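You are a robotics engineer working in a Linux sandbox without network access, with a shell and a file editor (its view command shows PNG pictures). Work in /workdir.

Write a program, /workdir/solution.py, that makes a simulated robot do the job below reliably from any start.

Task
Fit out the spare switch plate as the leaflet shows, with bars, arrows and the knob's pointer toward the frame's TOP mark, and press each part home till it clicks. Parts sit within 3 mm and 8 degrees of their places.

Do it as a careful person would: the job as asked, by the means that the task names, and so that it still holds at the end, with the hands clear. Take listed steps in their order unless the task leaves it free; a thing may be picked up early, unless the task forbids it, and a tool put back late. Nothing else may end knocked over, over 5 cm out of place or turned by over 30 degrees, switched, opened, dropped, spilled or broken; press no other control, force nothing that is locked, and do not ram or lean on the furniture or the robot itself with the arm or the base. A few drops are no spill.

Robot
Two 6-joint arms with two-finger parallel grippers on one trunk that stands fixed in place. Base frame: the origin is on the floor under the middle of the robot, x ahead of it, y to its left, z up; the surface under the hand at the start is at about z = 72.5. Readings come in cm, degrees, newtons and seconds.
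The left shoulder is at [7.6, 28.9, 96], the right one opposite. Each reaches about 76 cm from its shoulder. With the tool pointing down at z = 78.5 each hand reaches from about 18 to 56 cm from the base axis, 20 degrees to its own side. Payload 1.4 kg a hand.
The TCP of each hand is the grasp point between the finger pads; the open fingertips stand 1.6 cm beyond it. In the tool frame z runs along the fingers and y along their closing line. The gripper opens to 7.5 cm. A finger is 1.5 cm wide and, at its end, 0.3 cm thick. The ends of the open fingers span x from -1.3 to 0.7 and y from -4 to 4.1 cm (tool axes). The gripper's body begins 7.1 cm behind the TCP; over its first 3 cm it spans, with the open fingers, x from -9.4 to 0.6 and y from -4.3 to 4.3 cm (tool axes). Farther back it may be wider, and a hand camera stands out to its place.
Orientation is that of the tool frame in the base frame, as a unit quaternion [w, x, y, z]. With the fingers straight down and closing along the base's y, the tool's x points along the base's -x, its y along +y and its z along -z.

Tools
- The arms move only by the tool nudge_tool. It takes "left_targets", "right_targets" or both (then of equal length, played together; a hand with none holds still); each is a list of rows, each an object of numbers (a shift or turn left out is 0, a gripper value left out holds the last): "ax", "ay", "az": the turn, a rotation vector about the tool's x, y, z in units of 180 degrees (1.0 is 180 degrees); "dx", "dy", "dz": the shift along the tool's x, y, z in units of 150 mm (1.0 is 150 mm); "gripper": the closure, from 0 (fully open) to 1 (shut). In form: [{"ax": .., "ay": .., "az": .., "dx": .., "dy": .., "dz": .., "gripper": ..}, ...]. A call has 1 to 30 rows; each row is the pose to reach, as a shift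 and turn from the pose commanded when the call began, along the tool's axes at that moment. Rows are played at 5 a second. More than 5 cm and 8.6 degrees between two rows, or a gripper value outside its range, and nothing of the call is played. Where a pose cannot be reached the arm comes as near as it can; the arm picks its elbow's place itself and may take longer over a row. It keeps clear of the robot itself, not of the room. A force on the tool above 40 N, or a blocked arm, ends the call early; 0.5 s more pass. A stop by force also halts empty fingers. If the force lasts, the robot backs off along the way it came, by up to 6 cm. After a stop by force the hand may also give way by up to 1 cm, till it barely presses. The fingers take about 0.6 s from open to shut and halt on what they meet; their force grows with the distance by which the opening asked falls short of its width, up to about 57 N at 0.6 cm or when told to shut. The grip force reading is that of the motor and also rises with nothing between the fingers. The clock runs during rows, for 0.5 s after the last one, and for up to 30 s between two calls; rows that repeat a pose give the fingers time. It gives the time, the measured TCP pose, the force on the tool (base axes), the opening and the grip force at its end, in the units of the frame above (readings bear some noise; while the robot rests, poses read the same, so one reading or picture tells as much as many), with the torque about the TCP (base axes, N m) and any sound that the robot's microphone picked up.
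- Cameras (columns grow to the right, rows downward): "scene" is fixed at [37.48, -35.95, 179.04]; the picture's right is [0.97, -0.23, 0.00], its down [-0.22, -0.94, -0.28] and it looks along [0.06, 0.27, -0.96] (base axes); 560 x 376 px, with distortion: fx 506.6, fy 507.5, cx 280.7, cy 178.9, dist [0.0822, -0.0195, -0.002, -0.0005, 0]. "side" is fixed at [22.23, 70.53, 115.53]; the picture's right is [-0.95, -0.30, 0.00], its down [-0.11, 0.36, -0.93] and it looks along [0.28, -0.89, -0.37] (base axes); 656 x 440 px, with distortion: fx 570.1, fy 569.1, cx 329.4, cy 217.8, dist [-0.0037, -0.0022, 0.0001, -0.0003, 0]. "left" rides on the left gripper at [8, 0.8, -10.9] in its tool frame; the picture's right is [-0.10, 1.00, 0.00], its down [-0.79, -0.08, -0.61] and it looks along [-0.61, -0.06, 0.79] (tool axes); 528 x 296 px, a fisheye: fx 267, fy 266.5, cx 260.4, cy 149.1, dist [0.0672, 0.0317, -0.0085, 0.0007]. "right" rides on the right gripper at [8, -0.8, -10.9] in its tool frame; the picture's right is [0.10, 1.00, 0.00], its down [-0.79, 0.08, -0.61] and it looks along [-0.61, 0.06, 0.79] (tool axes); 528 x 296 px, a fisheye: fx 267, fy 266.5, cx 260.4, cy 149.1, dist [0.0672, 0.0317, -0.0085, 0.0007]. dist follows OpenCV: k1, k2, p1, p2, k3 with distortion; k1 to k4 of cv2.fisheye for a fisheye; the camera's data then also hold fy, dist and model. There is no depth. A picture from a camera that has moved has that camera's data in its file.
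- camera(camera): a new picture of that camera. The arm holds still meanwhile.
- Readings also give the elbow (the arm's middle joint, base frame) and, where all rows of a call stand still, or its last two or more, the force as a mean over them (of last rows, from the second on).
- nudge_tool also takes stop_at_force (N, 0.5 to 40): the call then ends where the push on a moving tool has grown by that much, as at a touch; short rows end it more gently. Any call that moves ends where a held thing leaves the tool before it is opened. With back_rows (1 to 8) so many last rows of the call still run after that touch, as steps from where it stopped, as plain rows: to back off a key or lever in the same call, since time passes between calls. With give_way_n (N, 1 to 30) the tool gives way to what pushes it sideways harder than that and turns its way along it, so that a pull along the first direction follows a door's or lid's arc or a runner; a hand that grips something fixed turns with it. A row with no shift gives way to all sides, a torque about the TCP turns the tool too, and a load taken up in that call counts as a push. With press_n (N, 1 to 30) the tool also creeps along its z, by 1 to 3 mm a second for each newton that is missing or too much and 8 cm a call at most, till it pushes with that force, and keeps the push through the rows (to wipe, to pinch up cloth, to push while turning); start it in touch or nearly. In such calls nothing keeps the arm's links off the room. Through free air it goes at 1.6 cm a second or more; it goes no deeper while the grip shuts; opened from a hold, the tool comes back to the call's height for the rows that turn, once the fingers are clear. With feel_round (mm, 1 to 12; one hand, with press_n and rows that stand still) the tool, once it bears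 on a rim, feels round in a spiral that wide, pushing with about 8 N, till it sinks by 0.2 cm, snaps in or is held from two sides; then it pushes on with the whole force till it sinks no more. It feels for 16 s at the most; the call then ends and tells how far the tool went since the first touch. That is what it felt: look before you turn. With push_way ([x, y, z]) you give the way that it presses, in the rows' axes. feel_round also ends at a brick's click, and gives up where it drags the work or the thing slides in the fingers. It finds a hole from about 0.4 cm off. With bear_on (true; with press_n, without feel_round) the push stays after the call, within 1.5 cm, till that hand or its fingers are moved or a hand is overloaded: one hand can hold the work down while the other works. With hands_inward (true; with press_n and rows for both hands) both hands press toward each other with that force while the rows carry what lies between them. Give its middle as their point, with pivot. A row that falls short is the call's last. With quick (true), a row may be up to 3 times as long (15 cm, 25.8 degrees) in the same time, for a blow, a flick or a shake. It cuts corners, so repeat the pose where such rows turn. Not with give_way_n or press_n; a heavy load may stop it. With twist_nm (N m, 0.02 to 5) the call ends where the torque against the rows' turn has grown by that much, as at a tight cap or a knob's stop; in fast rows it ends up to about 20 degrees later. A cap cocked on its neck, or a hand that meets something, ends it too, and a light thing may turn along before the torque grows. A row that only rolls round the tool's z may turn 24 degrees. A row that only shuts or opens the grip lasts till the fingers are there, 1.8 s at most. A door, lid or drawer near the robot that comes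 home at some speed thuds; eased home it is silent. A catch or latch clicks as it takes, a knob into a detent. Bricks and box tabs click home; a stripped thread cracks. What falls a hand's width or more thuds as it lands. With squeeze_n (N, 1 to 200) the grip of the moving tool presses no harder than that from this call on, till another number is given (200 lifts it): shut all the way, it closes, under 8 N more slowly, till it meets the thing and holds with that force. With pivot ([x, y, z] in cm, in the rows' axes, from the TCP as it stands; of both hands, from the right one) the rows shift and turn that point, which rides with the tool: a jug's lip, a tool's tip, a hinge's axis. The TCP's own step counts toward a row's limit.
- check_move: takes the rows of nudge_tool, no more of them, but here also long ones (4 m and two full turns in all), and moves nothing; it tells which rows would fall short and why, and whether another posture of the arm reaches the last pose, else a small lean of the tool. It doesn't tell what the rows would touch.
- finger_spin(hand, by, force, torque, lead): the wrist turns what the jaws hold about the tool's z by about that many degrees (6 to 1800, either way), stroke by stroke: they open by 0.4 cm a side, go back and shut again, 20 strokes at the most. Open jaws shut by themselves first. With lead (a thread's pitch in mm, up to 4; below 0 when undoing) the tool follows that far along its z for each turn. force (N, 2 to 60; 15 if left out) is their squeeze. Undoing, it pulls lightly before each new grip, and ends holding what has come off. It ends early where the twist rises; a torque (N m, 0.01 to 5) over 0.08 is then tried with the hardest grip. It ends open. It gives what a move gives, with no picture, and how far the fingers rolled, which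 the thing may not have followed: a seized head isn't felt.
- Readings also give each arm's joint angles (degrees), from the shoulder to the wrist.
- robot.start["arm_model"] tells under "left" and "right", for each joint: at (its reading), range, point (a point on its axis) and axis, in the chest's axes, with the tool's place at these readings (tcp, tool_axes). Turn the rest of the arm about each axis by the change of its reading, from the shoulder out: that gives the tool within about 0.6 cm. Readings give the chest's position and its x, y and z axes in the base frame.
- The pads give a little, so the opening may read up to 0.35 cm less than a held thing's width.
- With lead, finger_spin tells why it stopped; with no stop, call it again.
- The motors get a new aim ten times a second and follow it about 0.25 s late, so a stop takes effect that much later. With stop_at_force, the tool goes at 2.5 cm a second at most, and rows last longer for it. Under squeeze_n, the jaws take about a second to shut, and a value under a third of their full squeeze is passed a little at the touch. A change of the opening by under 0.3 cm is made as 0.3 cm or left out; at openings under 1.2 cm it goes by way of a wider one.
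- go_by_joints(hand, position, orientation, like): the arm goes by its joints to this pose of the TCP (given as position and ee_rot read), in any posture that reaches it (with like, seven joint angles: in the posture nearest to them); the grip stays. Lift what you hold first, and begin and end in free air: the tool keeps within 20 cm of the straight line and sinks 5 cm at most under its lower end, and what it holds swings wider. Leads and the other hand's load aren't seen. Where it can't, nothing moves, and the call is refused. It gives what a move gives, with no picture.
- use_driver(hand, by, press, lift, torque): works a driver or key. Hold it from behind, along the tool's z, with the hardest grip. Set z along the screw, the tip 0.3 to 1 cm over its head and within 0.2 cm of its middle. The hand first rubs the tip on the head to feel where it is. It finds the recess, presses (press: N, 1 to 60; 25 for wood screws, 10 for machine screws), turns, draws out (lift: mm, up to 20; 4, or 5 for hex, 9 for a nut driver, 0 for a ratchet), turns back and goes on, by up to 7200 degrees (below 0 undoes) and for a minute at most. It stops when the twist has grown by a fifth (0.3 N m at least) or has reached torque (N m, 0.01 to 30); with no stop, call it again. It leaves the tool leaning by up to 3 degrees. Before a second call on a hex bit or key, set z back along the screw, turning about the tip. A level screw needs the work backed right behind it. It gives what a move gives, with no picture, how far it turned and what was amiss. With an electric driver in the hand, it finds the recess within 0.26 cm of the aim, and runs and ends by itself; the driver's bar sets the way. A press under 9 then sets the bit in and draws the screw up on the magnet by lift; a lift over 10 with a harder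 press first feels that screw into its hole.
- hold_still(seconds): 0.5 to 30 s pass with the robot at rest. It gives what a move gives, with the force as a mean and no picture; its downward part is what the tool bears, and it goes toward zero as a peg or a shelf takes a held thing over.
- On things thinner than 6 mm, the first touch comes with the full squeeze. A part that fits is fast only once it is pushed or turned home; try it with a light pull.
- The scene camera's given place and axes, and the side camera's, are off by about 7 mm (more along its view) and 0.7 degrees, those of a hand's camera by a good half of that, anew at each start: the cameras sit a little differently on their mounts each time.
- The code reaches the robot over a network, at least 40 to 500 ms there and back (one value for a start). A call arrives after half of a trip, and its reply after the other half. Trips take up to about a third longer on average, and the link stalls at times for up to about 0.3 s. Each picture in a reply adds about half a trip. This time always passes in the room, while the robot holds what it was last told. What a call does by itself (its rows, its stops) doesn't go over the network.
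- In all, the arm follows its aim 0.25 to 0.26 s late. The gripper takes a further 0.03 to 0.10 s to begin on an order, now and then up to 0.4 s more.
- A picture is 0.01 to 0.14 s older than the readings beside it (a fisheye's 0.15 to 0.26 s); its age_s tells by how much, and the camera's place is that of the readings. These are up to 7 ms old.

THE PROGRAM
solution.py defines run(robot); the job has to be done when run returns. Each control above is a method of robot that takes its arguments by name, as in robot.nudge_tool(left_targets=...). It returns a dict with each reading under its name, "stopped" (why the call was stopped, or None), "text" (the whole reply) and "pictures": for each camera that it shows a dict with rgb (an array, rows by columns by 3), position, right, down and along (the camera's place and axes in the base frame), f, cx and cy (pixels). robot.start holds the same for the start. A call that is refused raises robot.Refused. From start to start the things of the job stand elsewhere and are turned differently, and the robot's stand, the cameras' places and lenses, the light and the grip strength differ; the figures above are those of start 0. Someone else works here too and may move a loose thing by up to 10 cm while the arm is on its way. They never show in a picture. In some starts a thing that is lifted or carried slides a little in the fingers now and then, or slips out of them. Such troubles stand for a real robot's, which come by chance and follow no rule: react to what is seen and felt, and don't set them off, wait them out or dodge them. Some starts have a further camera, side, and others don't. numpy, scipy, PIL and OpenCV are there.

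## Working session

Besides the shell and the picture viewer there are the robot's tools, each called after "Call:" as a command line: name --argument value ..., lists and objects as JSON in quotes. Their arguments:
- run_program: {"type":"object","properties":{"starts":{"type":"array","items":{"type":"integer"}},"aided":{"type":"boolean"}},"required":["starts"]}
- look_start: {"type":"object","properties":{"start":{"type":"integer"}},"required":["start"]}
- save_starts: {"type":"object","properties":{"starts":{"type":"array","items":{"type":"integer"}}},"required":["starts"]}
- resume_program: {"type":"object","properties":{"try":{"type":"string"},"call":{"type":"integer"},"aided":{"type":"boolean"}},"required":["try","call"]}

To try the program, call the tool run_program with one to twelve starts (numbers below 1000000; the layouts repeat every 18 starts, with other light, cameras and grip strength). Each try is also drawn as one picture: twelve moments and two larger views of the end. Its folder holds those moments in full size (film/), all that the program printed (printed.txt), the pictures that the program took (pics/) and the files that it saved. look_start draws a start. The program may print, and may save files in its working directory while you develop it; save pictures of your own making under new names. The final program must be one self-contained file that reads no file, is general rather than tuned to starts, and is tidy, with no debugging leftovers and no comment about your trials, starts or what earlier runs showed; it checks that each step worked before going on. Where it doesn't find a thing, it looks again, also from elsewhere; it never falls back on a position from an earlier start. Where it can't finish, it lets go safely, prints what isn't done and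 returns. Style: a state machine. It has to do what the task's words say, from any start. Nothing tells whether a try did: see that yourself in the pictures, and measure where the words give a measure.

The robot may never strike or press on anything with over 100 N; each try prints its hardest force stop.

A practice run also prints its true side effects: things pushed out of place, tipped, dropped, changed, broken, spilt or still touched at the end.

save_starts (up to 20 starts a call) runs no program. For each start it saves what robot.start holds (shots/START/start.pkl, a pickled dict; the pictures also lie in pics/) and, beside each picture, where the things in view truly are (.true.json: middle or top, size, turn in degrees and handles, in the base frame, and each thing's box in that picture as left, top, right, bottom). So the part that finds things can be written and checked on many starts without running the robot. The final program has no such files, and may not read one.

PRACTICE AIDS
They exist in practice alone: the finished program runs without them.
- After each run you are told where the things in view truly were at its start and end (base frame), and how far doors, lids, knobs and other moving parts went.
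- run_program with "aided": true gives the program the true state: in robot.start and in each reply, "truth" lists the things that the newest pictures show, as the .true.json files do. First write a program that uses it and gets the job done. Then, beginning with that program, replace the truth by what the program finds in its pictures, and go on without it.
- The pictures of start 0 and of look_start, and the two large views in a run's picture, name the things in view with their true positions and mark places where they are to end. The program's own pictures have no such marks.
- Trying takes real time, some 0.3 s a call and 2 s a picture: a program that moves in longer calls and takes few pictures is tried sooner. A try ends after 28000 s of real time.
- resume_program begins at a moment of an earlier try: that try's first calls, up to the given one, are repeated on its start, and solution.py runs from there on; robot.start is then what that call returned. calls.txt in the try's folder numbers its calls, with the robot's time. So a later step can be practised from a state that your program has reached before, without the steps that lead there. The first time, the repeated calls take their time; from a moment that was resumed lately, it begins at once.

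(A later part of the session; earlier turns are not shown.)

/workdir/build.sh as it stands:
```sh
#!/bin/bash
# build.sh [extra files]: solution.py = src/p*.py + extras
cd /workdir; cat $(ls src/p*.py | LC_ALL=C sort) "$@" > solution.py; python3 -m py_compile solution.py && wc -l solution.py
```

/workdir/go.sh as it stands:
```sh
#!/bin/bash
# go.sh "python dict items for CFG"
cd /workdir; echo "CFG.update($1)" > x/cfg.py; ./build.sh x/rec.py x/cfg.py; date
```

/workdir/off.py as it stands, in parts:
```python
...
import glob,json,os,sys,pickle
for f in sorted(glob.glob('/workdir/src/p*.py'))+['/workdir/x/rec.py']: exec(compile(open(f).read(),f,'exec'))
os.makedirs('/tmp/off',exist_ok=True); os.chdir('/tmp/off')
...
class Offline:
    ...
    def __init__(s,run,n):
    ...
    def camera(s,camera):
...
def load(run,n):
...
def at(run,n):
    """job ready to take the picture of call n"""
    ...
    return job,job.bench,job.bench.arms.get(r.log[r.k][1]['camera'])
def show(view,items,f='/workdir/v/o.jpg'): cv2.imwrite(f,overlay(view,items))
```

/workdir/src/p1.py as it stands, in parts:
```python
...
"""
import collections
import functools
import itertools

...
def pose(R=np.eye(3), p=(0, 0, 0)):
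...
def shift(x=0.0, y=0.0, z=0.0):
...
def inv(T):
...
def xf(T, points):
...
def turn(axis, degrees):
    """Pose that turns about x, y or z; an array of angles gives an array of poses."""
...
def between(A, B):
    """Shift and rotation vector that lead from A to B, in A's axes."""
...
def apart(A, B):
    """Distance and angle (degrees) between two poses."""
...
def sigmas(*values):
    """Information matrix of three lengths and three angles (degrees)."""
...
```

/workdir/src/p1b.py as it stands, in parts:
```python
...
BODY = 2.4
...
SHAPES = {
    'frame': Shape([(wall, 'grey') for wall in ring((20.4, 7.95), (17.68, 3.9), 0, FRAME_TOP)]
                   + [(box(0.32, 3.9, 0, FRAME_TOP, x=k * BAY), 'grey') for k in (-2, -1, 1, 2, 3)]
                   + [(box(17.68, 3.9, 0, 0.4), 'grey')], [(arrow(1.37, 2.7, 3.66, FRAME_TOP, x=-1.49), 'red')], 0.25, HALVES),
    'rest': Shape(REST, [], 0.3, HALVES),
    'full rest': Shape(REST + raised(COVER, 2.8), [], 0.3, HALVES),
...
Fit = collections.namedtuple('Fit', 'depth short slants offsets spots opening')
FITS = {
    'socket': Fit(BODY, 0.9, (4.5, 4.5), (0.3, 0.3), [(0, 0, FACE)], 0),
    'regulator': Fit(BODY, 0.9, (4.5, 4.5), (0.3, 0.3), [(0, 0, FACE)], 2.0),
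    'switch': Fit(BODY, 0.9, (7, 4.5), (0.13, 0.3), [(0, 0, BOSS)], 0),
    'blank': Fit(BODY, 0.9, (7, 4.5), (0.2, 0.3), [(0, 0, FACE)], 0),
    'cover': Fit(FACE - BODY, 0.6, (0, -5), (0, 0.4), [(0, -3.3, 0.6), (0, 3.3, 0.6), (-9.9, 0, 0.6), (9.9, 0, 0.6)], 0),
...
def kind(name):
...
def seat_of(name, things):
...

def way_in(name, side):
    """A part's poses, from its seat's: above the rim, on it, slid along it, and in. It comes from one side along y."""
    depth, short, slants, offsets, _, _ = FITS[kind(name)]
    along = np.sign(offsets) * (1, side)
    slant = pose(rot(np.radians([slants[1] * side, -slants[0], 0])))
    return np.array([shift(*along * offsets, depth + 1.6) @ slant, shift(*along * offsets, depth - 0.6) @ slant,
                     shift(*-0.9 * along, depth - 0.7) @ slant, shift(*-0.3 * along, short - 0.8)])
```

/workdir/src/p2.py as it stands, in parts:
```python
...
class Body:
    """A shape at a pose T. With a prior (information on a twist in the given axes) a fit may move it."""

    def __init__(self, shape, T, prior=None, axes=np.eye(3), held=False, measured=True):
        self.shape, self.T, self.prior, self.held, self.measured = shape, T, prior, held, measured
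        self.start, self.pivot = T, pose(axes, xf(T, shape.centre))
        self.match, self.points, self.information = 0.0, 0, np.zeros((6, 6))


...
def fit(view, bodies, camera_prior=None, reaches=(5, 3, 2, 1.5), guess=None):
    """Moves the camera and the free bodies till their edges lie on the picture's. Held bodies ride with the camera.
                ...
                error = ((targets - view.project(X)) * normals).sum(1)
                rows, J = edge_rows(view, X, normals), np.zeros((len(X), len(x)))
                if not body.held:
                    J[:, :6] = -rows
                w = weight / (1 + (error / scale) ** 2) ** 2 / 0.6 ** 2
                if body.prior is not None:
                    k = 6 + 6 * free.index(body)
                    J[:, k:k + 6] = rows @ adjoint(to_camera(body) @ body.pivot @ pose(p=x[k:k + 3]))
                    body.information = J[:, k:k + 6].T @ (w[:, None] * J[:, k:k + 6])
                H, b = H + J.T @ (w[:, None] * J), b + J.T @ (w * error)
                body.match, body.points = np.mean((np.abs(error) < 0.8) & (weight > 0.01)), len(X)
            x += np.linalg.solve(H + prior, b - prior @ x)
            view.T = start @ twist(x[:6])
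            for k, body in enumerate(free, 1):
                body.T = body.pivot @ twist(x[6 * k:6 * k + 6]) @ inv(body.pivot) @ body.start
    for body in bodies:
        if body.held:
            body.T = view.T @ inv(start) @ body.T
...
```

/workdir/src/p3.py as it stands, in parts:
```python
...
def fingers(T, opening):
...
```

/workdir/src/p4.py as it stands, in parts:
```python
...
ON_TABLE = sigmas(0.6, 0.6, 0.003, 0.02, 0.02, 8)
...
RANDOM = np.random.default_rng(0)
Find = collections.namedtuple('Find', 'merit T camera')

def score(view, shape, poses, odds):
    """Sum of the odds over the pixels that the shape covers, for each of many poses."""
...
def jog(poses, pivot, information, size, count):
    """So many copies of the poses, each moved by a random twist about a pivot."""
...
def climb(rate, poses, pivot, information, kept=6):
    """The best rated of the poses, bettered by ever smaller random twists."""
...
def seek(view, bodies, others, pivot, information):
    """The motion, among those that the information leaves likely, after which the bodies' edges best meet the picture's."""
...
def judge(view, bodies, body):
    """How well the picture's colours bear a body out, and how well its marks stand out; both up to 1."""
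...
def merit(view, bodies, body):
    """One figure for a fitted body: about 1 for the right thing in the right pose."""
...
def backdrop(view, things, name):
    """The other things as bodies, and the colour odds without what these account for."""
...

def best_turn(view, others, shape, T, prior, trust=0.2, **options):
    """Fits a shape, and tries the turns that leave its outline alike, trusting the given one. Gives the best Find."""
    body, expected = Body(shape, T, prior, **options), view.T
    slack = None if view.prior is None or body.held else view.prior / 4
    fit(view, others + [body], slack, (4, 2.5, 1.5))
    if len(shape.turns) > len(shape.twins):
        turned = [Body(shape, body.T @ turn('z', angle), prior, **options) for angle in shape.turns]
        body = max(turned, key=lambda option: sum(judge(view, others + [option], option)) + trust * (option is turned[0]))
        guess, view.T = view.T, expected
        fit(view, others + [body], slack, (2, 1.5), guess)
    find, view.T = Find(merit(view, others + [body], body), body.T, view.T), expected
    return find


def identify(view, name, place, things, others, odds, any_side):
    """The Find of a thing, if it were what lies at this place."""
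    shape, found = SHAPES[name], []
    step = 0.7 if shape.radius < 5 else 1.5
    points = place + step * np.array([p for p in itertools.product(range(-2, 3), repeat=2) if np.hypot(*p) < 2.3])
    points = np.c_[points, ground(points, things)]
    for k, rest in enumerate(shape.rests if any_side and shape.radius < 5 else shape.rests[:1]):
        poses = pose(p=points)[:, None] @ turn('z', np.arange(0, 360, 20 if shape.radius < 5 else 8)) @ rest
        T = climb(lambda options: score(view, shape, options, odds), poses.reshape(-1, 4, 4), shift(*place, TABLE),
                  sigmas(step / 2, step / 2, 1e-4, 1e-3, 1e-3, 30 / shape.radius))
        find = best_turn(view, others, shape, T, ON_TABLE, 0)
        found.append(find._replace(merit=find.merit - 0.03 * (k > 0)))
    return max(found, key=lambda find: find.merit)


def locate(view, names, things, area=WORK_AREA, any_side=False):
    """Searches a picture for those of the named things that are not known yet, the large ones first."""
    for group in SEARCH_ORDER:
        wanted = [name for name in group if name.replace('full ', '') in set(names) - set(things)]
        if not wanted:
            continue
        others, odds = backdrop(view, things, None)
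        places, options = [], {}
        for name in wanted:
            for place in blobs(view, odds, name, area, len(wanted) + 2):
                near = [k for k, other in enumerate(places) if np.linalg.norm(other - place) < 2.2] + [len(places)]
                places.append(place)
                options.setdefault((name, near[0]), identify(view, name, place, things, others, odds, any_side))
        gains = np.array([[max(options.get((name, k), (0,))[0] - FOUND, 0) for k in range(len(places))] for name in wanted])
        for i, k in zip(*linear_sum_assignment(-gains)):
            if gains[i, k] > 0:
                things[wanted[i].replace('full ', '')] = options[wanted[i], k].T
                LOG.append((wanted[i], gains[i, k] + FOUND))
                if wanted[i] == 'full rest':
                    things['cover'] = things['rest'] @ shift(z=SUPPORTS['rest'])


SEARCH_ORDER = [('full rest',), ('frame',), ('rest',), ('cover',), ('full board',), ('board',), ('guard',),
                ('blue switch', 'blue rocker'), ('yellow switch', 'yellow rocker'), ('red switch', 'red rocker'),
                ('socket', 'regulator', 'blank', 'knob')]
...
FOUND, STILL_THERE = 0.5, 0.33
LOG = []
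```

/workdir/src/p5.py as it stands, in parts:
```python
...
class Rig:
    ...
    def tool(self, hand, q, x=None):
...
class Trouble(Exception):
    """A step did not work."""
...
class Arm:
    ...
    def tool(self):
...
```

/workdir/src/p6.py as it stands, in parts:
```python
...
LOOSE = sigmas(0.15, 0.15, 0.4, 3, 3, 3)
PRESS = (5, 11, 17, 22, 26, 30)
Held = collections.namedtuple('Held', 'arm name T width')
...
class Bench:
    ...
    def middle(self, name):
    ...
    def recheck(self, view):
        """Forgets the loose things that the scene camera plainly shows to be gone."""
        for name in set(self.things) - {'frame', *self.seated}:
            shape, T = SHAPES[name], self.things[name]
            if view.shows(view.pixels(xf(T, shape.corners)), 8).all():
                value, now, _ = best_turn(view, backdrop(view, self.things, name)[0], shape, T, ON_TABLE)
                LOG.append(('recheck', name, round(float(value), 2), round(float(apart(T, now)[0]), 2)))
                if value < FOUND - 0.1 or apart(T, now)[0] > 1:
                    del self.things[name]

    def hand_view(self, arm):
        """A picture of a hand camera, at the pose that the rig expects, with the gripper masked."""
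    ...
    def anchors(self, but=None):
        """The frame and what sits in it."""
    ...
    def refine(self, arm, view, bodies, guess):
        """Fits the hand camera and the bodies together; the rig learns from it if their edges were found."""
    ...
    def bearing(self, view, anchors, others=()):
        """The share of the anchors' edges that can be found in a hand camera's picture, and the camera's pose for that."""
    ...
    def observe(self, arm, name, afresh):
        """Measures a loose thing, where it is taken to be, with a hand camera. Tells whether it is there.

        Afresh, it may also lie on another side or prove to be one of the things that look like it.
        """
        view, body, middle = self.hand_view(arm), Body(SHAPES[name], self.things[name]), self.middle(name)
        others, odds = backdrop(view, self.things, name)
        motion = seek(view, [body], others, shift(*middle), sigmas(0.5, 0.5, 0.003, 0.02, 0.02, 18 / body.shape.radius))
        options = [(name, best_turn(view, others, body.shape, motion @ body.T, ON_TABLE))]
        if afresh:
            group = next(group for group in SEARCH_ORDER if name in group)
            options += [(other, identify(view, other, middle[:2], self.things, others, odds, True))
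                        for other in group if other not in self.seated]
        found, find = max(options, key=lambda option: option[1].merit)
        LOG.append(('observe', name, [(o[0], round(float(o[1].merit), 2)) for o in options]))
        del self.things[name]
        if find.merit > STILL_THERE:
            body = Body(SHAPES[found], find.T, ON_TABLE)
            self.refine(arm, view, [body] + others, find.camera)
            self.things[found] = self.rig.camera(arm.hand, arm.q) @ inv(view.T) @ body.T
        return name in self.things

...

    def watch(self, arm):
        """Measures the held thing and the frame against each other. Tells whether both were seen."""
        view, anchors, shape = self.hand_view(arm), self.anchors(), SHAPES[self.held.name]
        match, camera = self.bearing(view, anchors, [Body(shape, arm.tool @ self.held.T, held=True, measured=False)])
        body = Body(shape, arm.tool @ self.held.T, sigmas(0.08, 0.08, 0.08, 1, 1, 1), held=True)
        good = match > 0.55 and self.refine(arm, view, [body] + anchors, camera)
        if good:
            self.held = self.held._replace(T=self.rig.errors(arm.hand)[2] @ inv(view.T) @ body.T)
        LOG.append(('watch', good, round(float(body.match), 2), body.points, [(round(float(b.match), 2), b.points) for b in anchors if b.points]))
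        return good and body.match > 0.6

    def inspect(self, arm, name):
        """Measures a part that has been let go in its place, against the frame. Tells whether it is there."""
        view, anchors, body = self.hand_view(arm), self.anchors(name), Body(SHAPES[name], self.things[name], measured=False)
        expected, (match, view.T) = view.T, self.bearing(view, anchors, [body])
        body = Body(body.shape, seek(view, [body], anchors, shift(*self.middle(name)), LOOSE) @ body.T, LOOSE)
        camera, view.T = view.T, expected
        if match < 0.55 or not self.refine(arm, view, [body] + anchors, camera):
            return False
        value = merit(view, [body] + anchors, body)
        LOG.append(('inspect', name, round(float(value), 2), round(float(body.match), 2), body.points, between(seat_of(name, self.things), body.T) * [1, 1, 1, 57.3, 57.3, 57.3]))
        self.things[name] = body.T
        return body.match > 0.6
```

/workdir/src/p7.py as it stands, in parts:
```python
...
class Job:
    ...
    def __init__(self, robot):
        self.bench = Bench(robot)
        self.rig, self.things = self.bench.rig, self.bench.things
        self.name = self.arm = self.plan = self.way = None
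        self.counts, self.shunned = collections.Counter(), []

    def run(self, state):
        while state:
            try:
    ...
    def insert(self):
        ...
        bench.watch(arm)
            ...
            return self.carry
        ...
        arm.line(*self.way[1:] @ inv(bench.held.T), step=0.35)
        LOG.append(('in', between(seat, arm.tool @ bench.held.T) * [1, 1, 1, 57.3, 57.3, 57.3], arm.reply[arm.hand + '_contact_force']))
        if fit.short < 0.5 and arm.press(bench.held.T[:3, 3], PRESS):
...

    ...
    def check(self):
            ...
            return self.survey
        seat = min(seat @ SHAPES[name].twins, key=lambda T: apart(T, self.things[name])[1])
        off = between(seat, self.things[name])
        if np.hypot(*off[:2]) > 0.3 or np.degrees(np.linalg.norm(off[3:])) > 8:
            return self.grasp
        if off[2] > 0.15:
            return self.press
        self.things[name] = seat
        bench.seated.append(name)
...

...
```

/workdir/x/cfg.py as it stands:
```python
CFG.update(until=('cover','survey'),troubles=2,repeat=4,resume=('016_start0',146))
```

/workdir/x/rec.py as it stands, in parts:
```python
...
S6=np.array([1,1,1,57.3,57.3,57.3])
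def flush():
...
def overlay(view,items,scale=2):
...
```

Call:
resume_program --try "016_start0" --call 146

```text
start 0: the program ran to its end; ended at 469 s after 146 calls; force stops 0; side effects: red switch module is still touched; picture: runs/017_start0/film.png
truly, at the start (base frame, cm): socket module middle [68.8, -11.0, 74.1], turned -146.0 degrees; fan regulator middle [50.2, 25.3, 74.5], turned 58.0 degrees; blank module middle [50.5, -18.2, 73.5], turned 106.0 degrees; blue switch module middle [31.9, -9.7, 73.5], turned 118.0 degrees; blue barred rocker middle [61.3, -34.3, 74.6], turned -75.0 degrees; yellow switch module middle [59.7, -16.2, 73.5], turned -145.0 degrees; yellow barred rocker middle [58.6, -24.2, 74.6], turned -75.0 degrees; red switch module middle [37.7, -25.4, 73.5], turned -12.0 degrees; red barred rocker middle [59.9, -29.3, 74.6], turned -75.0 degrees; regulator knob middle [39.6, -0.6, 73.2], turned -130.0 degrees; socket guard middle [47.3, -36.2, 73.6], turned -168.0 degrees; plate cover middle [63.3, 7.1, 75.7], turned -81.0 degrees; cover rest middle [63.3, 7.1, 73.9], turned -81.0 degrees; cream towel middle [61.4, -58.7, 74.3], its own corners [[50.8, -63.3, 73.0], [60.0, -66.4, 73.0], [73.3, -70.0, 72.9], [52.8, -59.1, 78.2]], 32% lying open
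truly, at the end (base frame, cm): socket module middle [48.0, 14.5, 75.7], turned -90.0 degrees; fan regulator middle [48.0, 7.8, 76.2], turned -89.0 degrees; blank module middle [50.5, -18.2, 73.5], turned 106.0 degrees; blue switch module middle [48.0, 11.2, 75.9], turned -90.0 degrees; blue barred rocker middle [61.3, -34.3, 74.6], turned -75.0 degrees; yellow switch module middle [48.0, 4.4, 75.9], turned -90.0 degrees; yellow barred rocker middle [58.6, -24.2, 74.6], turned -75.0 degrees; red switch module middle [47.7, 1.7, 82.0], turned -89.0 degrees; red barred rocker middle [59.9, -29.3, 74.6], turned -75.0 degrees; regulator knob middle [39.6, -0.6, 73.2], turned -130.0 degrees; socket guard middle [47.3, -36.2, 73.6], turned -168.0 degrees; plate cover middle [63.3, 7.1, 75.7], turned -81.0 degrees; cover rest middle [63.3, 7.1, 73.9], turned -81.0 degrees; rocker board middle [59.9, -29.3, 73.5], turned -75.0 degrees; switch plate leaflet middle [86.1, -6.1, 85.8], turned -82.0 degrees
t=371 cpu=11] yellow switch check
    bearing [0.94] 299
    inspect yellow switch 0.77 0.82 158 [   0.11    0.12    0.08    4.69    2.84 -178.82]
[236 t=373 cpu=11] yellow switch choose
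[236 t=373 cpu=11] red switch survey
    recheck blank:0.67/0.03 yellow rocker:0.69/0.01 blue rocker:0.71/0.04 red rocker:0.74/0.02
[237 t=373 cpu=11] red switch look
    observe red switch [('red switch', -0.3), ('red switch', -0.31), ('red rocker', -0.26)]
[240 t=383 cpu=12] red switch survey
    recheck blank:0.66/0.01 yellow rocker:0.68/0.01 red rocker:0.72/0.01 blue rocker:0.73/0.01
    red switch 0.9022325428530348
[243 t=387 cpu=12] red switch look
    observe red switch [('red switch', 0.73), ('red switch', 0.73), ('red rocker', 0.35)]
[245 t=391 cpu=13] red switch grasp
    pick right 4.47 [ -7.23  36.19 121.26  35.87   3.67  13.83] [0.55 0.   2.85] [0.99 0.   0.13]
    observe red switch [('red switch', 0.76)]
    gripped [ 0.34 -0.2  -0.13] 4.45
[252 t=401 cpu=14] red switch carry
    held [0.69] [-0.04  0.06 -0.05  1.42 -0.49  0.25] 4.42
    held [0.59, 0.59] [-0.08  0.04  0.01 -0.03  0.69 -0.12] 4.42
[255 t=405 cpu=14] red switch set_down
[260 t=411 cpu=14] red switch look
    observe red switch [('red switch', 0.72), ('red switch', 0.72), ('red rocker', 0.22)]
[262 t=412 cpu=15] red switch grasp
    pick left 4.47 [-53.09  43.42 110.42 -15.91  -4.62   5.18] [0.25 0.   2.11] [ 0.71  0.   -0.71]
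    observe red switch [('red switch', 0.81)]
    gripped [ 0.2   0.08 -0.11] 4.42
[269 t=432 cpu=16] red switch carry
    held [0.55, 0.51] [-0.25  0.05  0.2   1.18  2.64  0.93] 4.42
    held [0.88] [ 0.56 -0.06 -0.31 -1.92 -8.42 -0.42] 4.42
[272 t=437 cpu=16] red switch carry
    held [0.89] [-0.04 -0.13  0.15 -2.28  0.25 -0.48] 4.42
    held [0.7] [-0.17 -0.01  0.05 -0.08  3.   -0.11] 4.42
[275 t=439 cpu=17] red switch set_down
[280 t=446 cpu=17] red switch look
    observe red switch [('red switch', 0.41), ('red switch', 0.21), ('red rocker', 0.26)]
[282 t=449 cpu=17] red switch grasp
    pick left 4.47 [-58.5   38.06 106.95  33.21  -0.07  91.17] [-0.3   0.    1.89] [-0.  0. -1.]
    observe red switch [('red switch', 0.65)]
    gripped [ 0.05 -0.18 -0.07] 4.42
[288 t=461 cpu=18] red switch carry
    held [-0.17, 0.5] [  1.47  -0.02   0.31   0.71 -30.36   0.58] 4.42
    held [-0.01, -0.11] [  0.19  -0.28   0.44  -7.01 -23.28   0.71] 4.39
red switch: it is not to be seen in the fingers
[292 t=469 cpu=19] red switch recover
[292 t=469 cpu=19] red switch carry
STOPPED
```

```bash
cd /workdir; cut -c1-200 runs/017_start0/printed.txt | grep -v recheck | sed -n '1,110p'; python3 mo.py 017 239 268 270 272 282 285 289 292
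```

```text
[146 t=229 cpu=2] blue switch insert
    bearing [0.96] 442
    watch True 0.75 179 [(0.99, 216), (0.94, 139), (0.99, 87)]
    bearing [0.9] 453
    watch True 0.82 182 [(0.95, 234), (0.85, 208), (1.0, 11)]
    hover [-0.28  0.    0.2  -0.37  0.49  0.18]
    in [ -0.07   0.16   1.28  -0.53  -0.27 179.97] [3.3, -2.3, 4.0]
    bearing [0.92] 455
    watch True 0.7 136 [(0.94, 145), (0.91, 207), (0.94, 103)]
    seen [ -0.03   0.05   1.44  -0.04   0.35 179.67]
[154 t=243 cpu=2] blue switch press
    tips left [-27.24  50.55  73.87  50.05  -7.05  62.21]
    bearing [0.91] 456
    inspect blue switch 0.69 0.85 212 [  0.23   0.05   1.31  -7.02  -7.3  179.11]
    press 5 [48.19 12.46 78.57] [-4.3, 3.0, 4.2] 0
    press 11 [48.1  12.37 78.16] [3.5, -1.3, 9.8] 0
    press 17 [47.96 12.35 77.84] [2.6, -0.9, 13.1] 0
    press 22 [47.79 12.44 77.6 ] [2.6, -1.7, 21.1] 0
    ODD 163 {'heard': 'snap'}
    press 26 [47.5  12.46 76.9 ] [3.3, -1.4, 22.0] 1
[165 t=256 cpu=3] blue switch check
    bearing [0.94] 536
    inspect blue switch 0.61 0.65 182 [   0.16    0.1     0.1     1.45    2.18 -178.91]
[167 t=258 cpu=3] blue switch choose
[167 t=258 cpu=3] yellow switch survey
[168 t=258 cpu=3] yellow switch look
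    observe yellow switch [('yellow switch', 0.92), ('yellow switch', 0.9), ('yellow rocker', 0.44)]
[171 t=269 cpu=4] yellow switch grasp
    pick right 3.57 [  17.61   77.08   33.92   66.19    2.58 -105.28] [0.35 0.05 1.78] [1. 0. 0.]
    observe yellow switch [('yellow switch', 0.71)]
    gripped [-0.04  0.13  0.11] 3.48
[179 t=286 cpu=5] yellow switch carry
    held [0.77] [ 0.04  0.08 -0.    0.5   0.33  1.16] 3.48
    held [0.78] [-0.1  -0.06  0.01 -0.25  0.2  -0.91] 3.48
[182 t=291 cpu=5] yellow switch set_down
[187 t=297 cpu=5] yellow switch look
    observe yellow switch [('yellow switch', 0.84), ('yellow switch', 0.84), ('yellow rocker', 0.16)]
[189 t=298 cpu=6] yellow switch grasp
    pick right 4.47 [ 24.31  28.39 140.86 -22.42  23.12 -26.35] [-0.03  0.    2.4 ] [ 0.71  0.   -0.71]
    observe yellow switch [('yellow switch', 0.76)]
    gripped [-0.15 -0.   -0.1 ] 4.42
[196 t=311 cpu=7] yellow switch carry
    held [0.76] [-0.07  0.12  0.04  2.03 -0.94  1.01] 4.42
    held [0.96] [ 0.25 -0.23 -0.3  -3.83 -3.18 -0.97] 4.42
[199 t=316 cpu=8] yellow switch set_down
[204 t=322 cpu=8] yellow switch look
    observe yellow switch [('yellow switch', 0.56), ('yellow switch', 0.54), ('yellow rocker', 0.15)]
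[206 t=324 cpu=8] yellow switch grasp
    pick left 4.47 [-52.32  46.45  89.91  41.88  -0.09   8.29] [-0.05 -0.    2.29] [ 0.  0. -1.]
    observe yellow switch [('yellow switch', 0.59)]
    gripped [0.06 0.01 0.06] 4.42
[213 t=343 cpu=9] yellow switch carry
    held [0.64, 0.63] [ 0.09  0.07  0.07  1.26 -1.77 -0.52] 4.5
    held [0.62, 0.62] [-0.04 -0.08 -0.09 -1.07 -0.05  0.54] 4.39
[216 t=346 cpu=10] yellow switch insert
    bearing [0.91] 245
    watch True 0.89 198 [(0.98, 122), (0.88, 123)]
    bearing [0.91] 327
    watch True 0.87 201 [(0.98, 131), (0.86, 152), (0.98, 48)]
    hover [ 0.18 -0.    0.16 -0.23 -0.16 -0.11]
    in [  -0.08    0.16    1.33    0.88    0.2  -179.93] [2.3, -1.7, 5.9]
    bearing [0.91] 334
    watch True 0.64 156 [(0.99, 164), (0.8, 127), (0.98, 43)]
    seen [   0.02    0.07    1.42    1.26    0.16 -179.94]
[224 t=359 cpu=10] yellow switch press
    tips left [-34.3   59.19  57.35  56.97  -6.41  55.28]
    bearing [0.94] 274
    inspect yellow switch 0.64 0.87 219 [   0.24    0.09    1.41    8.37    8.24 -179.38]
    press 5 [48.23  5.43 78.44] [-1.4, 0.4, 4.5] 0
    press 11 [48.15  5.49 78.11] [6.3, -3.7, 9.4] 0
    press 17 [48.02  5.38 77.8 ] [-3.6, 2.3, 16.9] 0
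    ODD 232 {'heard': 'snap'}
    press 22 [47.8   5.48 77.09] [1.6, -2.0, 20.2] 1
[234 t=371 cpu=11] yellow switch check
    bearing [0.94] 299
    inspect yellow switch 0.77 0.82 158 [   0.11    0.12    0.08    4.69    2.84 -178.82]
[236 t=373 cpu=11] yellow switch choose
[236 t=373 cpu=11] red switch survey
[237 t=373 cpu=11] red switch look
    observe red switch [('red switch', -0.3), ('red switch', -0.31), ('red rocker', -0.26)]
[240 t=383 cpu=12] red switch survey
    red switch 0.9022325428530348
[243 t=387 cpu=12] red switch look
    observe red switch [('red switch', 0.73), ('red switch', 0.73), ('red rocker', 0.35)]
[245 t=391 cpu=13] red switch grasp
    pick right 4.47 [ -7.23  36.19 121.26  35.87   3.67  13.83] [0.55 0.   2.85] [0.99 0.   0.13]
    observe red switch [('red switch', 0.76)]
    gripped [ 0.34 -0.2  -0.13] 4.45
[252 t=401 cpu=14] red switch carry
    held [0.69] [-0.04  0.06 -0.05  1.42 -0.49  0.25] 4.42
    held [0.59, 0.59] [-0.08  0.04  0.01 -0.03  0.69 -0.12] 4.42
[255 t=405 cpu=14] red switch set_down
[260 t=411 cpu=14] red switch look
    observe red switch [('red switch', 0.72), ('red switch', 0.72), ('red rocker', 0.22)]
[262 t=412 cpu=15] red switch grasp
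    pick left 4.47 [-53.09  43.42 110.42 -15.91  -4.62   5.18] [0.25 0.   2.11] [ 0.71  0.   -0.71]
    observe red switch [('red switch', 0.81)]
    gripped [ 0.2   0.08 -0.11] 4.42
[269 t=432 cpu=16] red switch carry
    held [0.55, 0.51] [-0.25  0.05  0.2   1.18  2.64  0.93] 4.42
    held [0.88] [ 0.56 -0.06 -0.31 -1.92 -8.42 -0.42] 4.42
[272 t=437 cpu=16] red switch carry
    held [0.89] [-0.04 -0.13  0.15 -2.28  0.25 -0.48] 4.42
    held [0.7] [-0.17 -0.01  0.05 -0.08  3.   -0.11] 4.42
[275 t=439 cpu=17] red switch set_down
[280 t=446 cpu=17] red switch look
    observe red switch [('red switch', 0.41), ('red switch', 0.21), ('red rocker', 0.26)]
[282 t=449 cpu=17] red switch grasp
    pick left 4.47 [-58.5   38.06 106.95  33.21  -0.07  91.17] [-0.3   0.    1.89] [-0.  0. -1.]
    observe red switch [('red switch', 0.65)]
no 239
no 268
no 285[ WARN:0@0.005] global loadsave.cpp:275 findDecoder imread_('runs/017_start0/o0239.jpg'): can't open/read file: check file path/integrity
[ WARN:0@0.005] global loadsave.cpp:275 findDecoder imread_('runs/017_start0/o0268.jpg'): can't open/read file: check file path/integrity
[ WARN:0@0.015] global loadsave.cpp:275 findDecoder imread_('runs/017_start0/o0285.jpg'): can't open/read file: check file path/integrity
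```

View /workdir/v/mo.jpg

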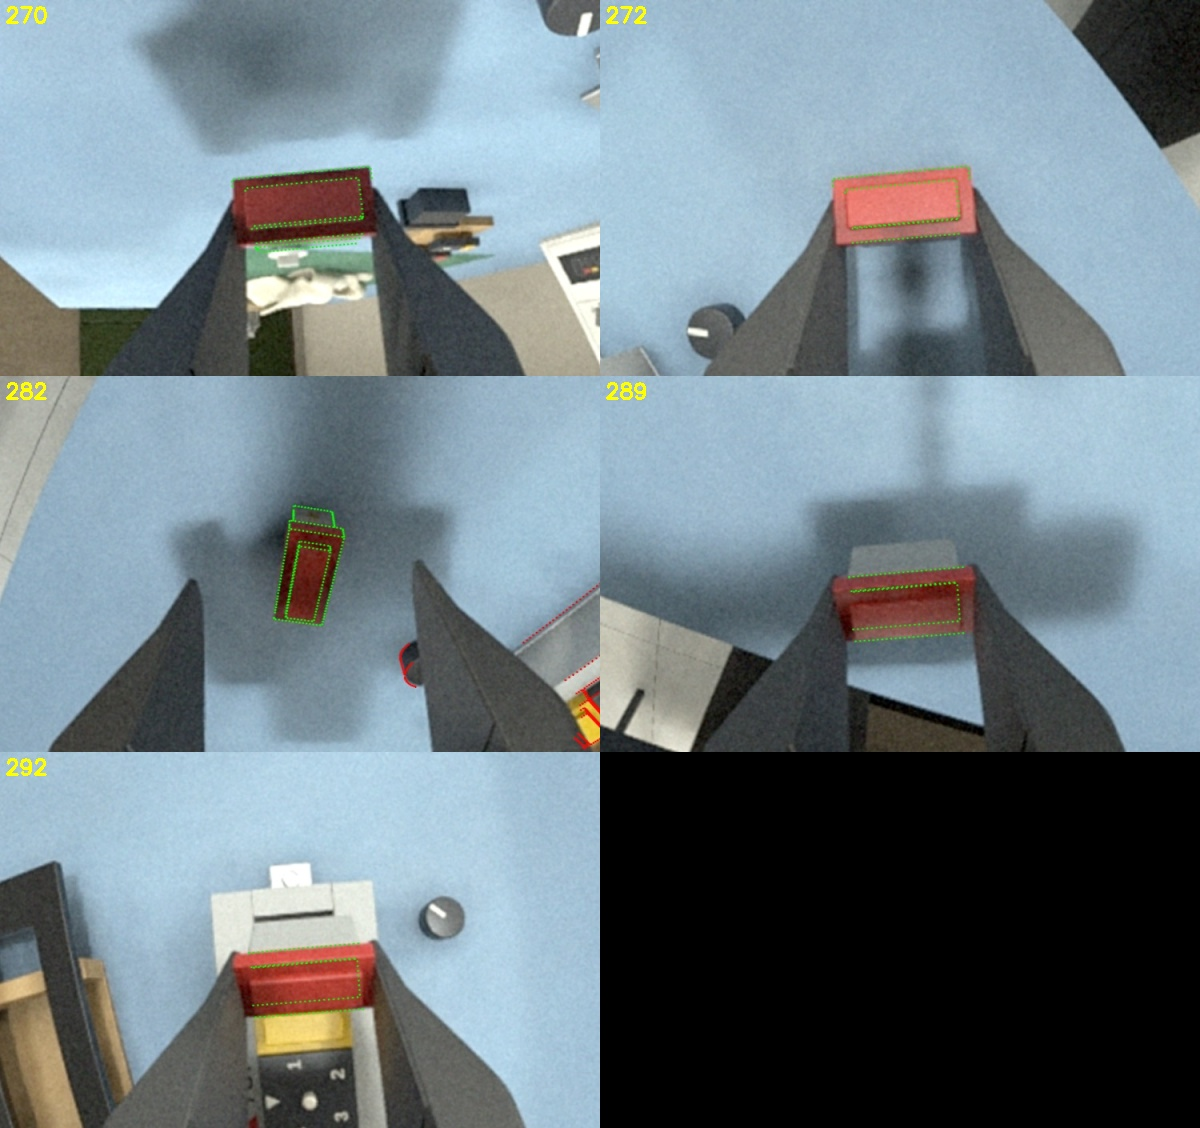

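```bash
cd /workdir; ls runs/017_start0/o*.jpg | xargs -n1 basename | tr '\n' ' '; python3 mo.py 017 156 167 226 236
```

```text
o0147.jpg o0149.jpg o0151.jpg o0156.jpg o0167.jpg o0171.jpg o0174.jpg o0180.jpg o0182.jpg o0189.jpg o0191.jpg o0197.jpg o0199.jpg o0206.jpg o0209.jpg o0214.jpg o0216.jpg o0217.jpg o0219.jpg o0221.jpg o0226.jpg o0236.jpg o0245.jpg o0247.jpg o0253.jpg o0255.jpg o0262.jpg o0265.jpg o0270.jpg o0272.jpg o0273.jpg o0275.jpg o0282.jpg o0284.jpg o0289.jpg o0292.jpg 
```

View /workdir/v/mo.jpg

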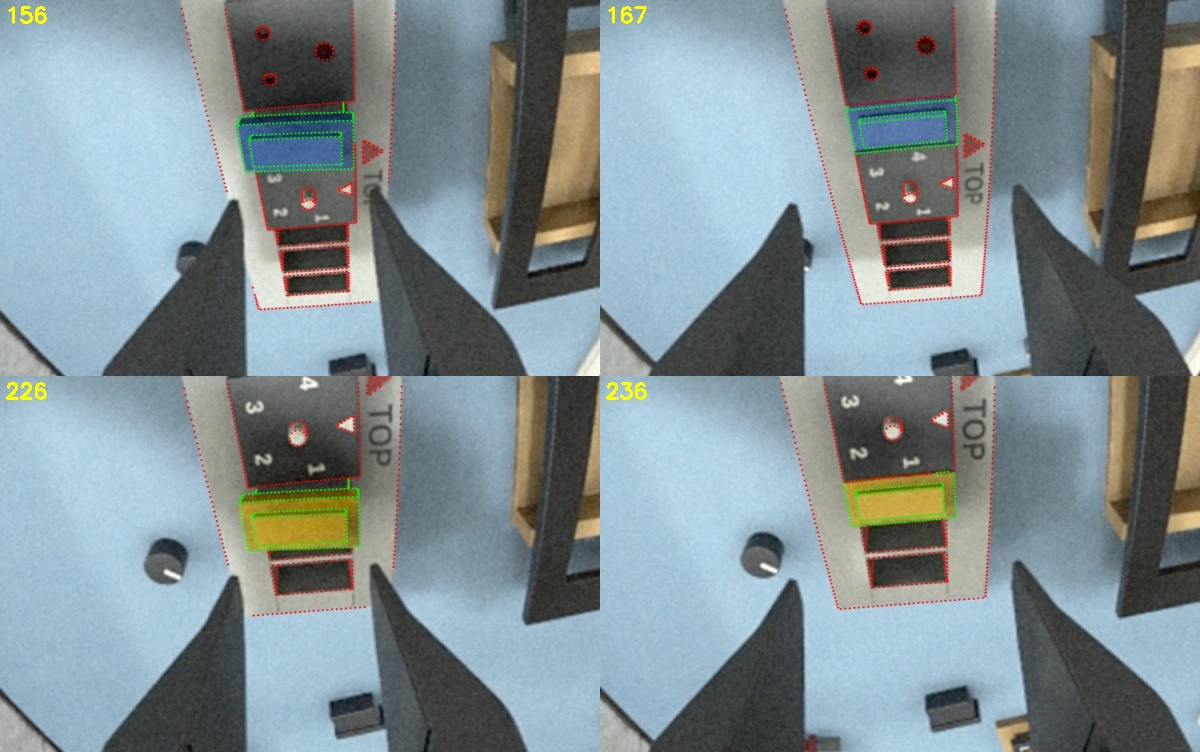

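```bash
cd /workdir; cat > t14.py <<'E'
exec(open('/workdir/off.py').read())
job,_=load('017',288); b=job.bench; arm=job.arm; before=b.held.T
view=b.hand_view(arm); shape=SHAPES[b.held.name]; prior=sigmas(.3,.12,.3,2.5,5,2.5)
ims=[]
def rep(tag,T):
    body=Body(shape,T,prior,axes=arm.tool[:3,:3],held=True); fit(view,[body],None,(4,2.5,1.5)); print(tag,between(before,inv(arm.tool)@T)*S6,between(before,inv(arm.tool)@body.T)*S6,body.match,body.points,judge(view,[body],body)); ims.append(overlay(view,[(shape,T)],3)[330:630,600:1000]); ims.append(overlay(view,[(shape,body.T)],3)[330:630,600:1000])
T0=arm.tool@before; rep('plain',T0)
rep('seek',seek(view,[Body(shape,T0)],[],arm.tool@shift(z=1),prior)@T0)
pv=arm.tool@shift(z=1)
rep('colour',climb(lambda o:score(view,shape,o,view.odds),jog(T0[None],pv,prior,1.5,1000),pv,4*prior))
cv2.imwrite('/workdir/v/o.jpg',np.vstack([np.hstack(ims[0::2]),np.hstack(ims[1::2])]))
E
python3 t14.py
```

```text
plain [-0.  0.  0.  0. -0. -0.] [ 0.06 -0.03  0.03 -0.55  0.21 -0.13] 0.7354497354497355 189 (np.float64(0.7404690661987701), 0.5)
seek [ 1.12 -0.01  0.45  1.74 -1.77 -0.37] [1.35 0.05 0.06 1.98 0.28 1.34] 0.4623115577889447 199 (np.float64(-0.7263517955733088), 0.5)
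colour [-0.39  0.01  0.65 -4.18 -0.09 -1.57] [ 0.04 -0.04  0.05 -1.06  0.15 -0.47] 0.783068783068783 189 (np.float64(0.7420557752872506), 0.5)
```

View /workdir/v/o.jpg

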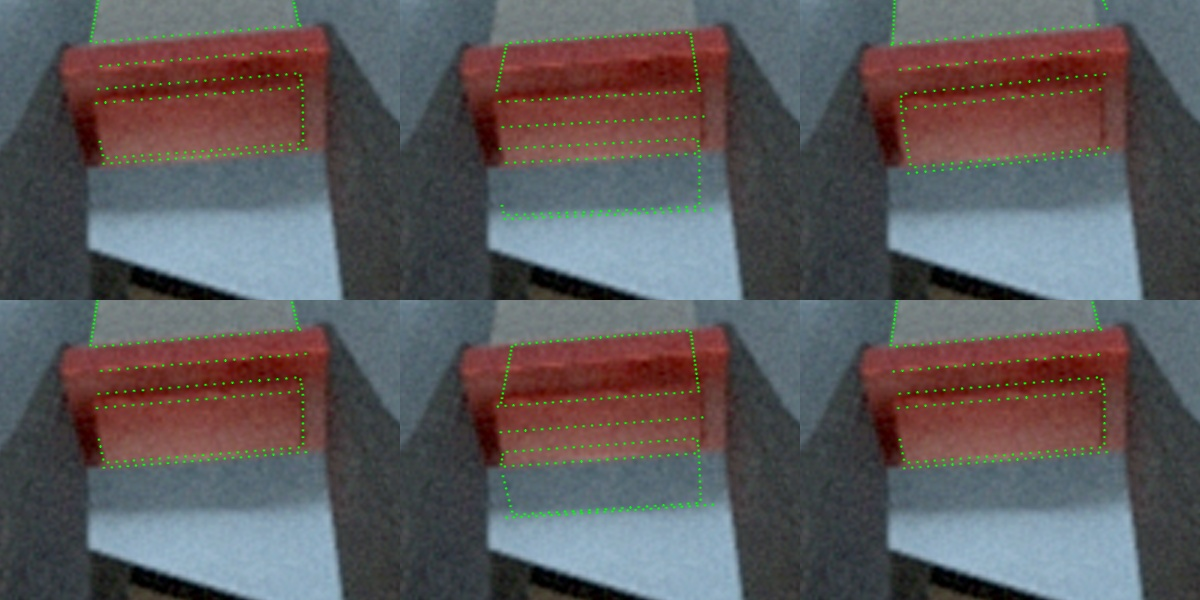

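```bash
cd /workdir; cat > ed.py <<'E'
def sub(f,a,b,n=1):
    f='/workdir/src/'+f+'.py'; s=open(f).read(); assert s.count(a)>=1,(f,a); open(f,'w').write(s.replace(a,b) if n==0 else s.replace(a,b,n))
def swap(f,a,b,new):
    """replace from the start of a up to (not including) b"""
    f='/workdir/src/'+f+'.py'; s=open(f).read(); i=s.index(a); j=s.index(b,i+1) if b else len(s); open(f,'w').write(s[:i]+new+s[j:])
E
python3 - <<'E'
from ed import *
sub('p2','''        self.match, self.points, self.information = 0.0, 0, np.zeros((6, 6))
''','''        self.match, self.points = 0.0, 0

    def moved(self, T, angle=0):
        """The same body with the same prior at another pose, both turned about its z."""
        body = copy.copy(self)
        body.T, body.start = T @ turn('z', angle), self.start @ turn('z', angle)
        return body
''')
sub('p2','''                    body.information = J[:, k:k + 6].T @ (w[:, None] * J[:, k:k + 6])
''','')
sub('p1','import collections\n','import collections\nimport copy\n')
swap('p4','def best_turn(','def identify','''def best_turn(view, body, others, trust=0.2):
    """Fits a body, and tries the turns that leave its outline alike, trusting the given one. Gives the best Find."""
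    expected, slack = view.T, None if view.prior is None or body.held else view.prior / 4
    fit(view, others + [body], slack, (4, 2.5, 1.5))
    if len(body.shape.turns) > len(body.shape.twins):
        turned = [body.moved(body.T, angle) for angle in body.shape.turns]
        body = max(turned, key=lambda option: sum(judge(view, others + [option], option)) + trust * (option is turned[0]))
        guess, view.T = view.T, expected
        fit(view, others + [body], slack, (2, 1.5), guess)
    find, view.T = Find(merit(view, others + [body], body), body, view.T), expected
    return find


def best_fit(view, body, others, odds, information):
    """The best Find of a body from where it is expected, and from where its edges and its colours lead."""
    tinted = climb(lambda poses: score(view, body.shape, poses, odds), jog(body.T[None], body.pivot, information, 1.5, 1000),
                   body.pivot, 4 * information)
    guesses = body.T, seek(view, [body], others, body.pivot, information) @ body.T, tinted
    return max((best_turn(view, body.moved(T), others) for T in guesses), key=lambda find: find.merit)


''')
sub('p4',"best_turn(view, others, shape, T, ON_TABLE, 0)","best_turn(view, Body(shape, T, ON_TABLE), others, 0)")
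sub('p4',"'merit T camera'","'merit body camera'")
sub('p4',"options[wanted[i], k].T","options[wanted[i], k].body.T")
sub('p6','''                value, now, _ = best_turn(view, backdrop(view, self.things, name)[0], shape, T, ON_TABLE)
                LOG.append(('recheck', name, round(float(value), 2), round(float(apart(T, now)[0]), 2)))
                if value < FOUND - 0.1 or apart(T, now)[0] > 1:
''','''                find = best_turn(view, Body(shape, T, ON_TABLE), backdrop(view, self.things, name)[0])
                LOG.append(('recheck', name, round(float(find.merit), 2), round(float(apart(T, find.body.T)[0]), 2)))
                if find.merit < STILL_THERE or apart(T, find.body.T)[0] > 1:
''')
swap('p6',"        view, body, middle = self.hand_view(arm), Body(SHAPES[name], self.things[name]), self.middle(name)","    def watch",'''        view, body, middle = self.hand_view(arm), Body(SHAPES[name], self.things[name], ON_TABLE), self.middle(name)
        others, odds = backdrop(view, self.things, name)
        options = [(name, best_fit(view, body, others, odds, sigmas(0.5, 0.5, 0.003, 0.02, 0.02, 18 / body.shape.radius)))]
        if afresh:
            group = next(group for group in SEARCH_ORDER if name in group)
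            options += [(other, identify(view, other, middle[:2], self.things, others, odds, True))
                        for other in group if other not in self.seated]
        found, find = max(options, key=lambda option: option[1].merit)
        LOG.append(('observe', name, [(o[0], round(float(o[1].merit), 2)) for o in options]))
        del self.things[name]
        if find.merit > STILL_THERE:
            self.refine(arm, view, [find.body] + others, find.camera)
            self.things[found] = self.rig.camera(arm.hand, arm.q) @ inv(view.T) @ find.body.T
        return name in self.things

    def measure_held(self):
        """Measures how the held thing sits in the fingers. Gives how far its corners lie from where they were thought to."""
        arm, name, before, _ = self.held
        view, shape, finds = self.hand_view(arm), SHAPES[name], []
        for prior in (IN_GRIP, SLIPPED):
            body = Body(shape, arm.tool @ before, prior, arm.tool @ shift(z=1), held=True)
            finds.append(best_fit(view, body, [], view.odds, prior))
        find = finds[int(finds[1].merit > finds[0].merit + 0.12)]
        LOG.append(('held', [round(float(t[0]), 2) for t in finds], between(arm.tool, find.body.T @ inv(before)) * [1, 1, 1, 57.3, 57.3, 57.3], arm.opening))
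        if find.merit < STILL_THERE:
            raise Trouble('it is not to be seen in the fingers')
        self.held = self.held._replace(T=inv(arm.tool) @ find.body.T)
        return np.linalg.norm(xf(self.held.T, shape.corners) - xf(before, shape.corners), axis=1).mean()

''')
swap('p6',"        view, anchors, body = self.hand_view(arm), self.anchors(name)",None,'''        view, anchors, shape = self.hand_view(arm), self.anchors(name), SHAPES[name]
        expected, (match, view.T) = view.T, self.bearing(view, anchors, [Body(shape, self.things[name], measured=False)])
        find = best_fit(view, Body(shape, self.things[name], LOOSE), anchors, view.odds, LOOSE)
        view.T = expected
        there = match > 0.55 and self.refine(arm, view, [find.body] + anchors, find.camera) and find.merit > STILL_THERE
        LOG.append(('inspect', name, round(float(find.merit), 2), round(float(find.body.match), 2), find.body.points, off_seat(name, self.things, find.body.T) * [1, 1, 1, 57.3, 57.3, 57.3]))
        if there:
            self.things[name] = find.body.T
        return there
''')
sub('p6',"LOOSE = ","IN_GRIP, SLIPPED = sigmas(0.2, 0.1, 0.2, 1.2, 1.2, 1.2), sigmas(0.5, 0.15, 0.5, 2, 10, 2)\nLOOSE = ")
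sub('p6','PRESS = (5, 11, 17, 22, 26, 30)','PRESS = (5, 11, 17, 22, 26, 30, 34)')
sub('p2',"""    def __init__(self, shape, T, prior=None, axes=np.eye(3), held=False, measured=True):""","""    def __init__(self, shape, T, prior=None, pivot=None, held=False, measured=True):""")
sub('p2',"pose(axes, xf(T, shape.centre))","pose(p=xf(T, shape.centre)) if pivot is None else pivot")
sub('p2',"(information on a twist in the given axes)","(information on a twist about a pivot)")
sub('p1b','''def way_in(''','''def off_seat(name, things, T):
    """Shift and rotation vector by which a part at this pose is off its seat."""
    return min((between(seat, T) for seat in seat_of(name, things) @ SHAPES[name].twins), key=lambda off: np.abs(off[3:]).sum())


def way_in(''')
sub('p1b',"'switch': Fit(BODY, 0.9,","'switch': Fit(BODY, 1.3,")
sub('p7','''        seat = min(seat @ SHAPES[name].twins, key=lambda T: apart(T, self.things[name])[1])
        off = between(seat, self.things[name])
        if np.hypot(*off[:2]) > 0.3 or np.degrees(np.linalg.norm(off[3:])) > 8:
''','''        off = off_seat(name, self.things, self.things[name])
        if np.hypot(*off[:2]) > 0.3 + 0.1 * off[2] or np.degrees(np.linalg.norm(off[3:])) > 8 + 5 * off[2]:
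''')
sub('p7',"between(seat, arm.tool @ bench.held.T) * [1","off_seat(self.name, self.things, arm.tool @ bench.held.T) * [1",0)
E
cat > t14.py <<'E'
exec(open('/workdir/off.py').read())
for n in (180,182,197,199,214,216,253,255,270,272,273,275,289):
    job,b,arm=at('017',n); print(n,end=''); b.measure_held(); flush()
for n,name in ((156,'blue switch'),(167,'blue switch'),(226,'yellow switch'),(236,'yellow switch')):
    job,b,arm=at('017',n); b.inspect(arm,name); flush()
for n in (245,262,282):
    job,b,arm=at('017',n); b.observe(arm,'red switch',True); flush()
E
time python3 t14.py
```

```text
180    held [0.78, 0.77] [-0.02 -0.01  0.03 -0.29 -0.9   0.48] 3.48
182    held [0.78, 0.78] [ 0.   -0.02 -0.04 -0.42 -0.21  0.26] 3.48
197    held [0.77, 0.76] [-0.09  0.   -0.05  0.28  0.36 -0.38] 4.42
199    held [0.9, 0.94] [-0.2  -0.01  0.11 -0.    1.53 -0.37] 4.42
214    held [0.61, 0.62] [-0.03  0.   -0.06  0.71  1.54  0.11] 4.5
216    held [0.62, 0.62] [-0.07  0.01  0.02  0.15  1.73 -0.03] 4.39
253    held [0.69, 0.69] [-0.05 -0.01 -0.06 -0.53  0.46  0.98] 4.42
255    held [0.61, 0.6] [-0.05 -0.04 -0.07 -0.79  0.06  0.76] 4.42
270    held [0.51, 0.67] [-0.26  0.01  0.24  0.49 12.73 -0.16] 4.42
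272    held [0.87, 0.88] [-0.05 -0.04 -0.04 -0.34  1.73 -0.75] 4.42
273    held [0.82, 0.91] [ 0.   -0.01 -0.01 -0.16  0.09 -0.04] 4.42
275    held [0.64, 0.69] [ 0.02  0.01 -0.04 -0.19 -0.13  0.09] 4.42
289    held [0.64, 0.65] [-0.07 -0.   -0.03  0.5   0.22  0.09] 4.42
    bearing [0.91] 456
    inspect blue switch 0.7 0.86 211 [-0.21 -0.04  1.32 -4.38  4.3  -0.73]
    bearing [0.94] 536
    inspect blue switch 0.69 0.67 184 [-0.01 -0.08  0.19 -1.03 -0.77  0.88]
    bearing [0.94] 274
    inspect yellow switch 0.63 0.87 219 [-0.22 -0.08  1.41 -5.05  5.12  0.18]
    bearing [0.94] 299
    inspect yellow switch 0.76 0.82 147 [-0.08 -0.14  0.13 -2.2   3.01  1.42]
    observe red switch [('red switch', 0.73), ('red switch', 0.75), ('red rocker', 0.35)]
    observe red switch [('red switch', 0.72), ('red switch', 0.72), ('red rocker', 0.22)]
    observe red switch [('red switch', 0.41), ('red switch', 0.38), ('red rocker', 0.12)]
real	0m18.013s
user	0m18.625s
sys	0m1.845s
```

```bash
cd /workdir; python3 - <<'E'
from ed import *
sub('p7','''        if off[2] > 0.15:
            return self.press
''','''        clicked = any(arm.clicks for arm in bench.arms.values())
        if off[2] > 0.3 or not (clicked or self.counts['press'] > len(FITS[kind(name)].spots)):
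            return self.press
''')
sub('p7','''        self.counts, self.shunned = collections.Counter(), []
        return self.survey if self.name else self.finish''','''        self.counts, self.shunned = collections.Counter(), []
        for arm in self.bench.arms.values():
            arm.clicks = 0
        return self.survey if self.name else self.finish''')
E
./go.sh "until=('blue rocker','survey'),troubles=1,repeat=5,resume=('017_start0',288)"
```

```text
1786 solution.py
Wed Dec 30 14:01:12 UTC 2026
```

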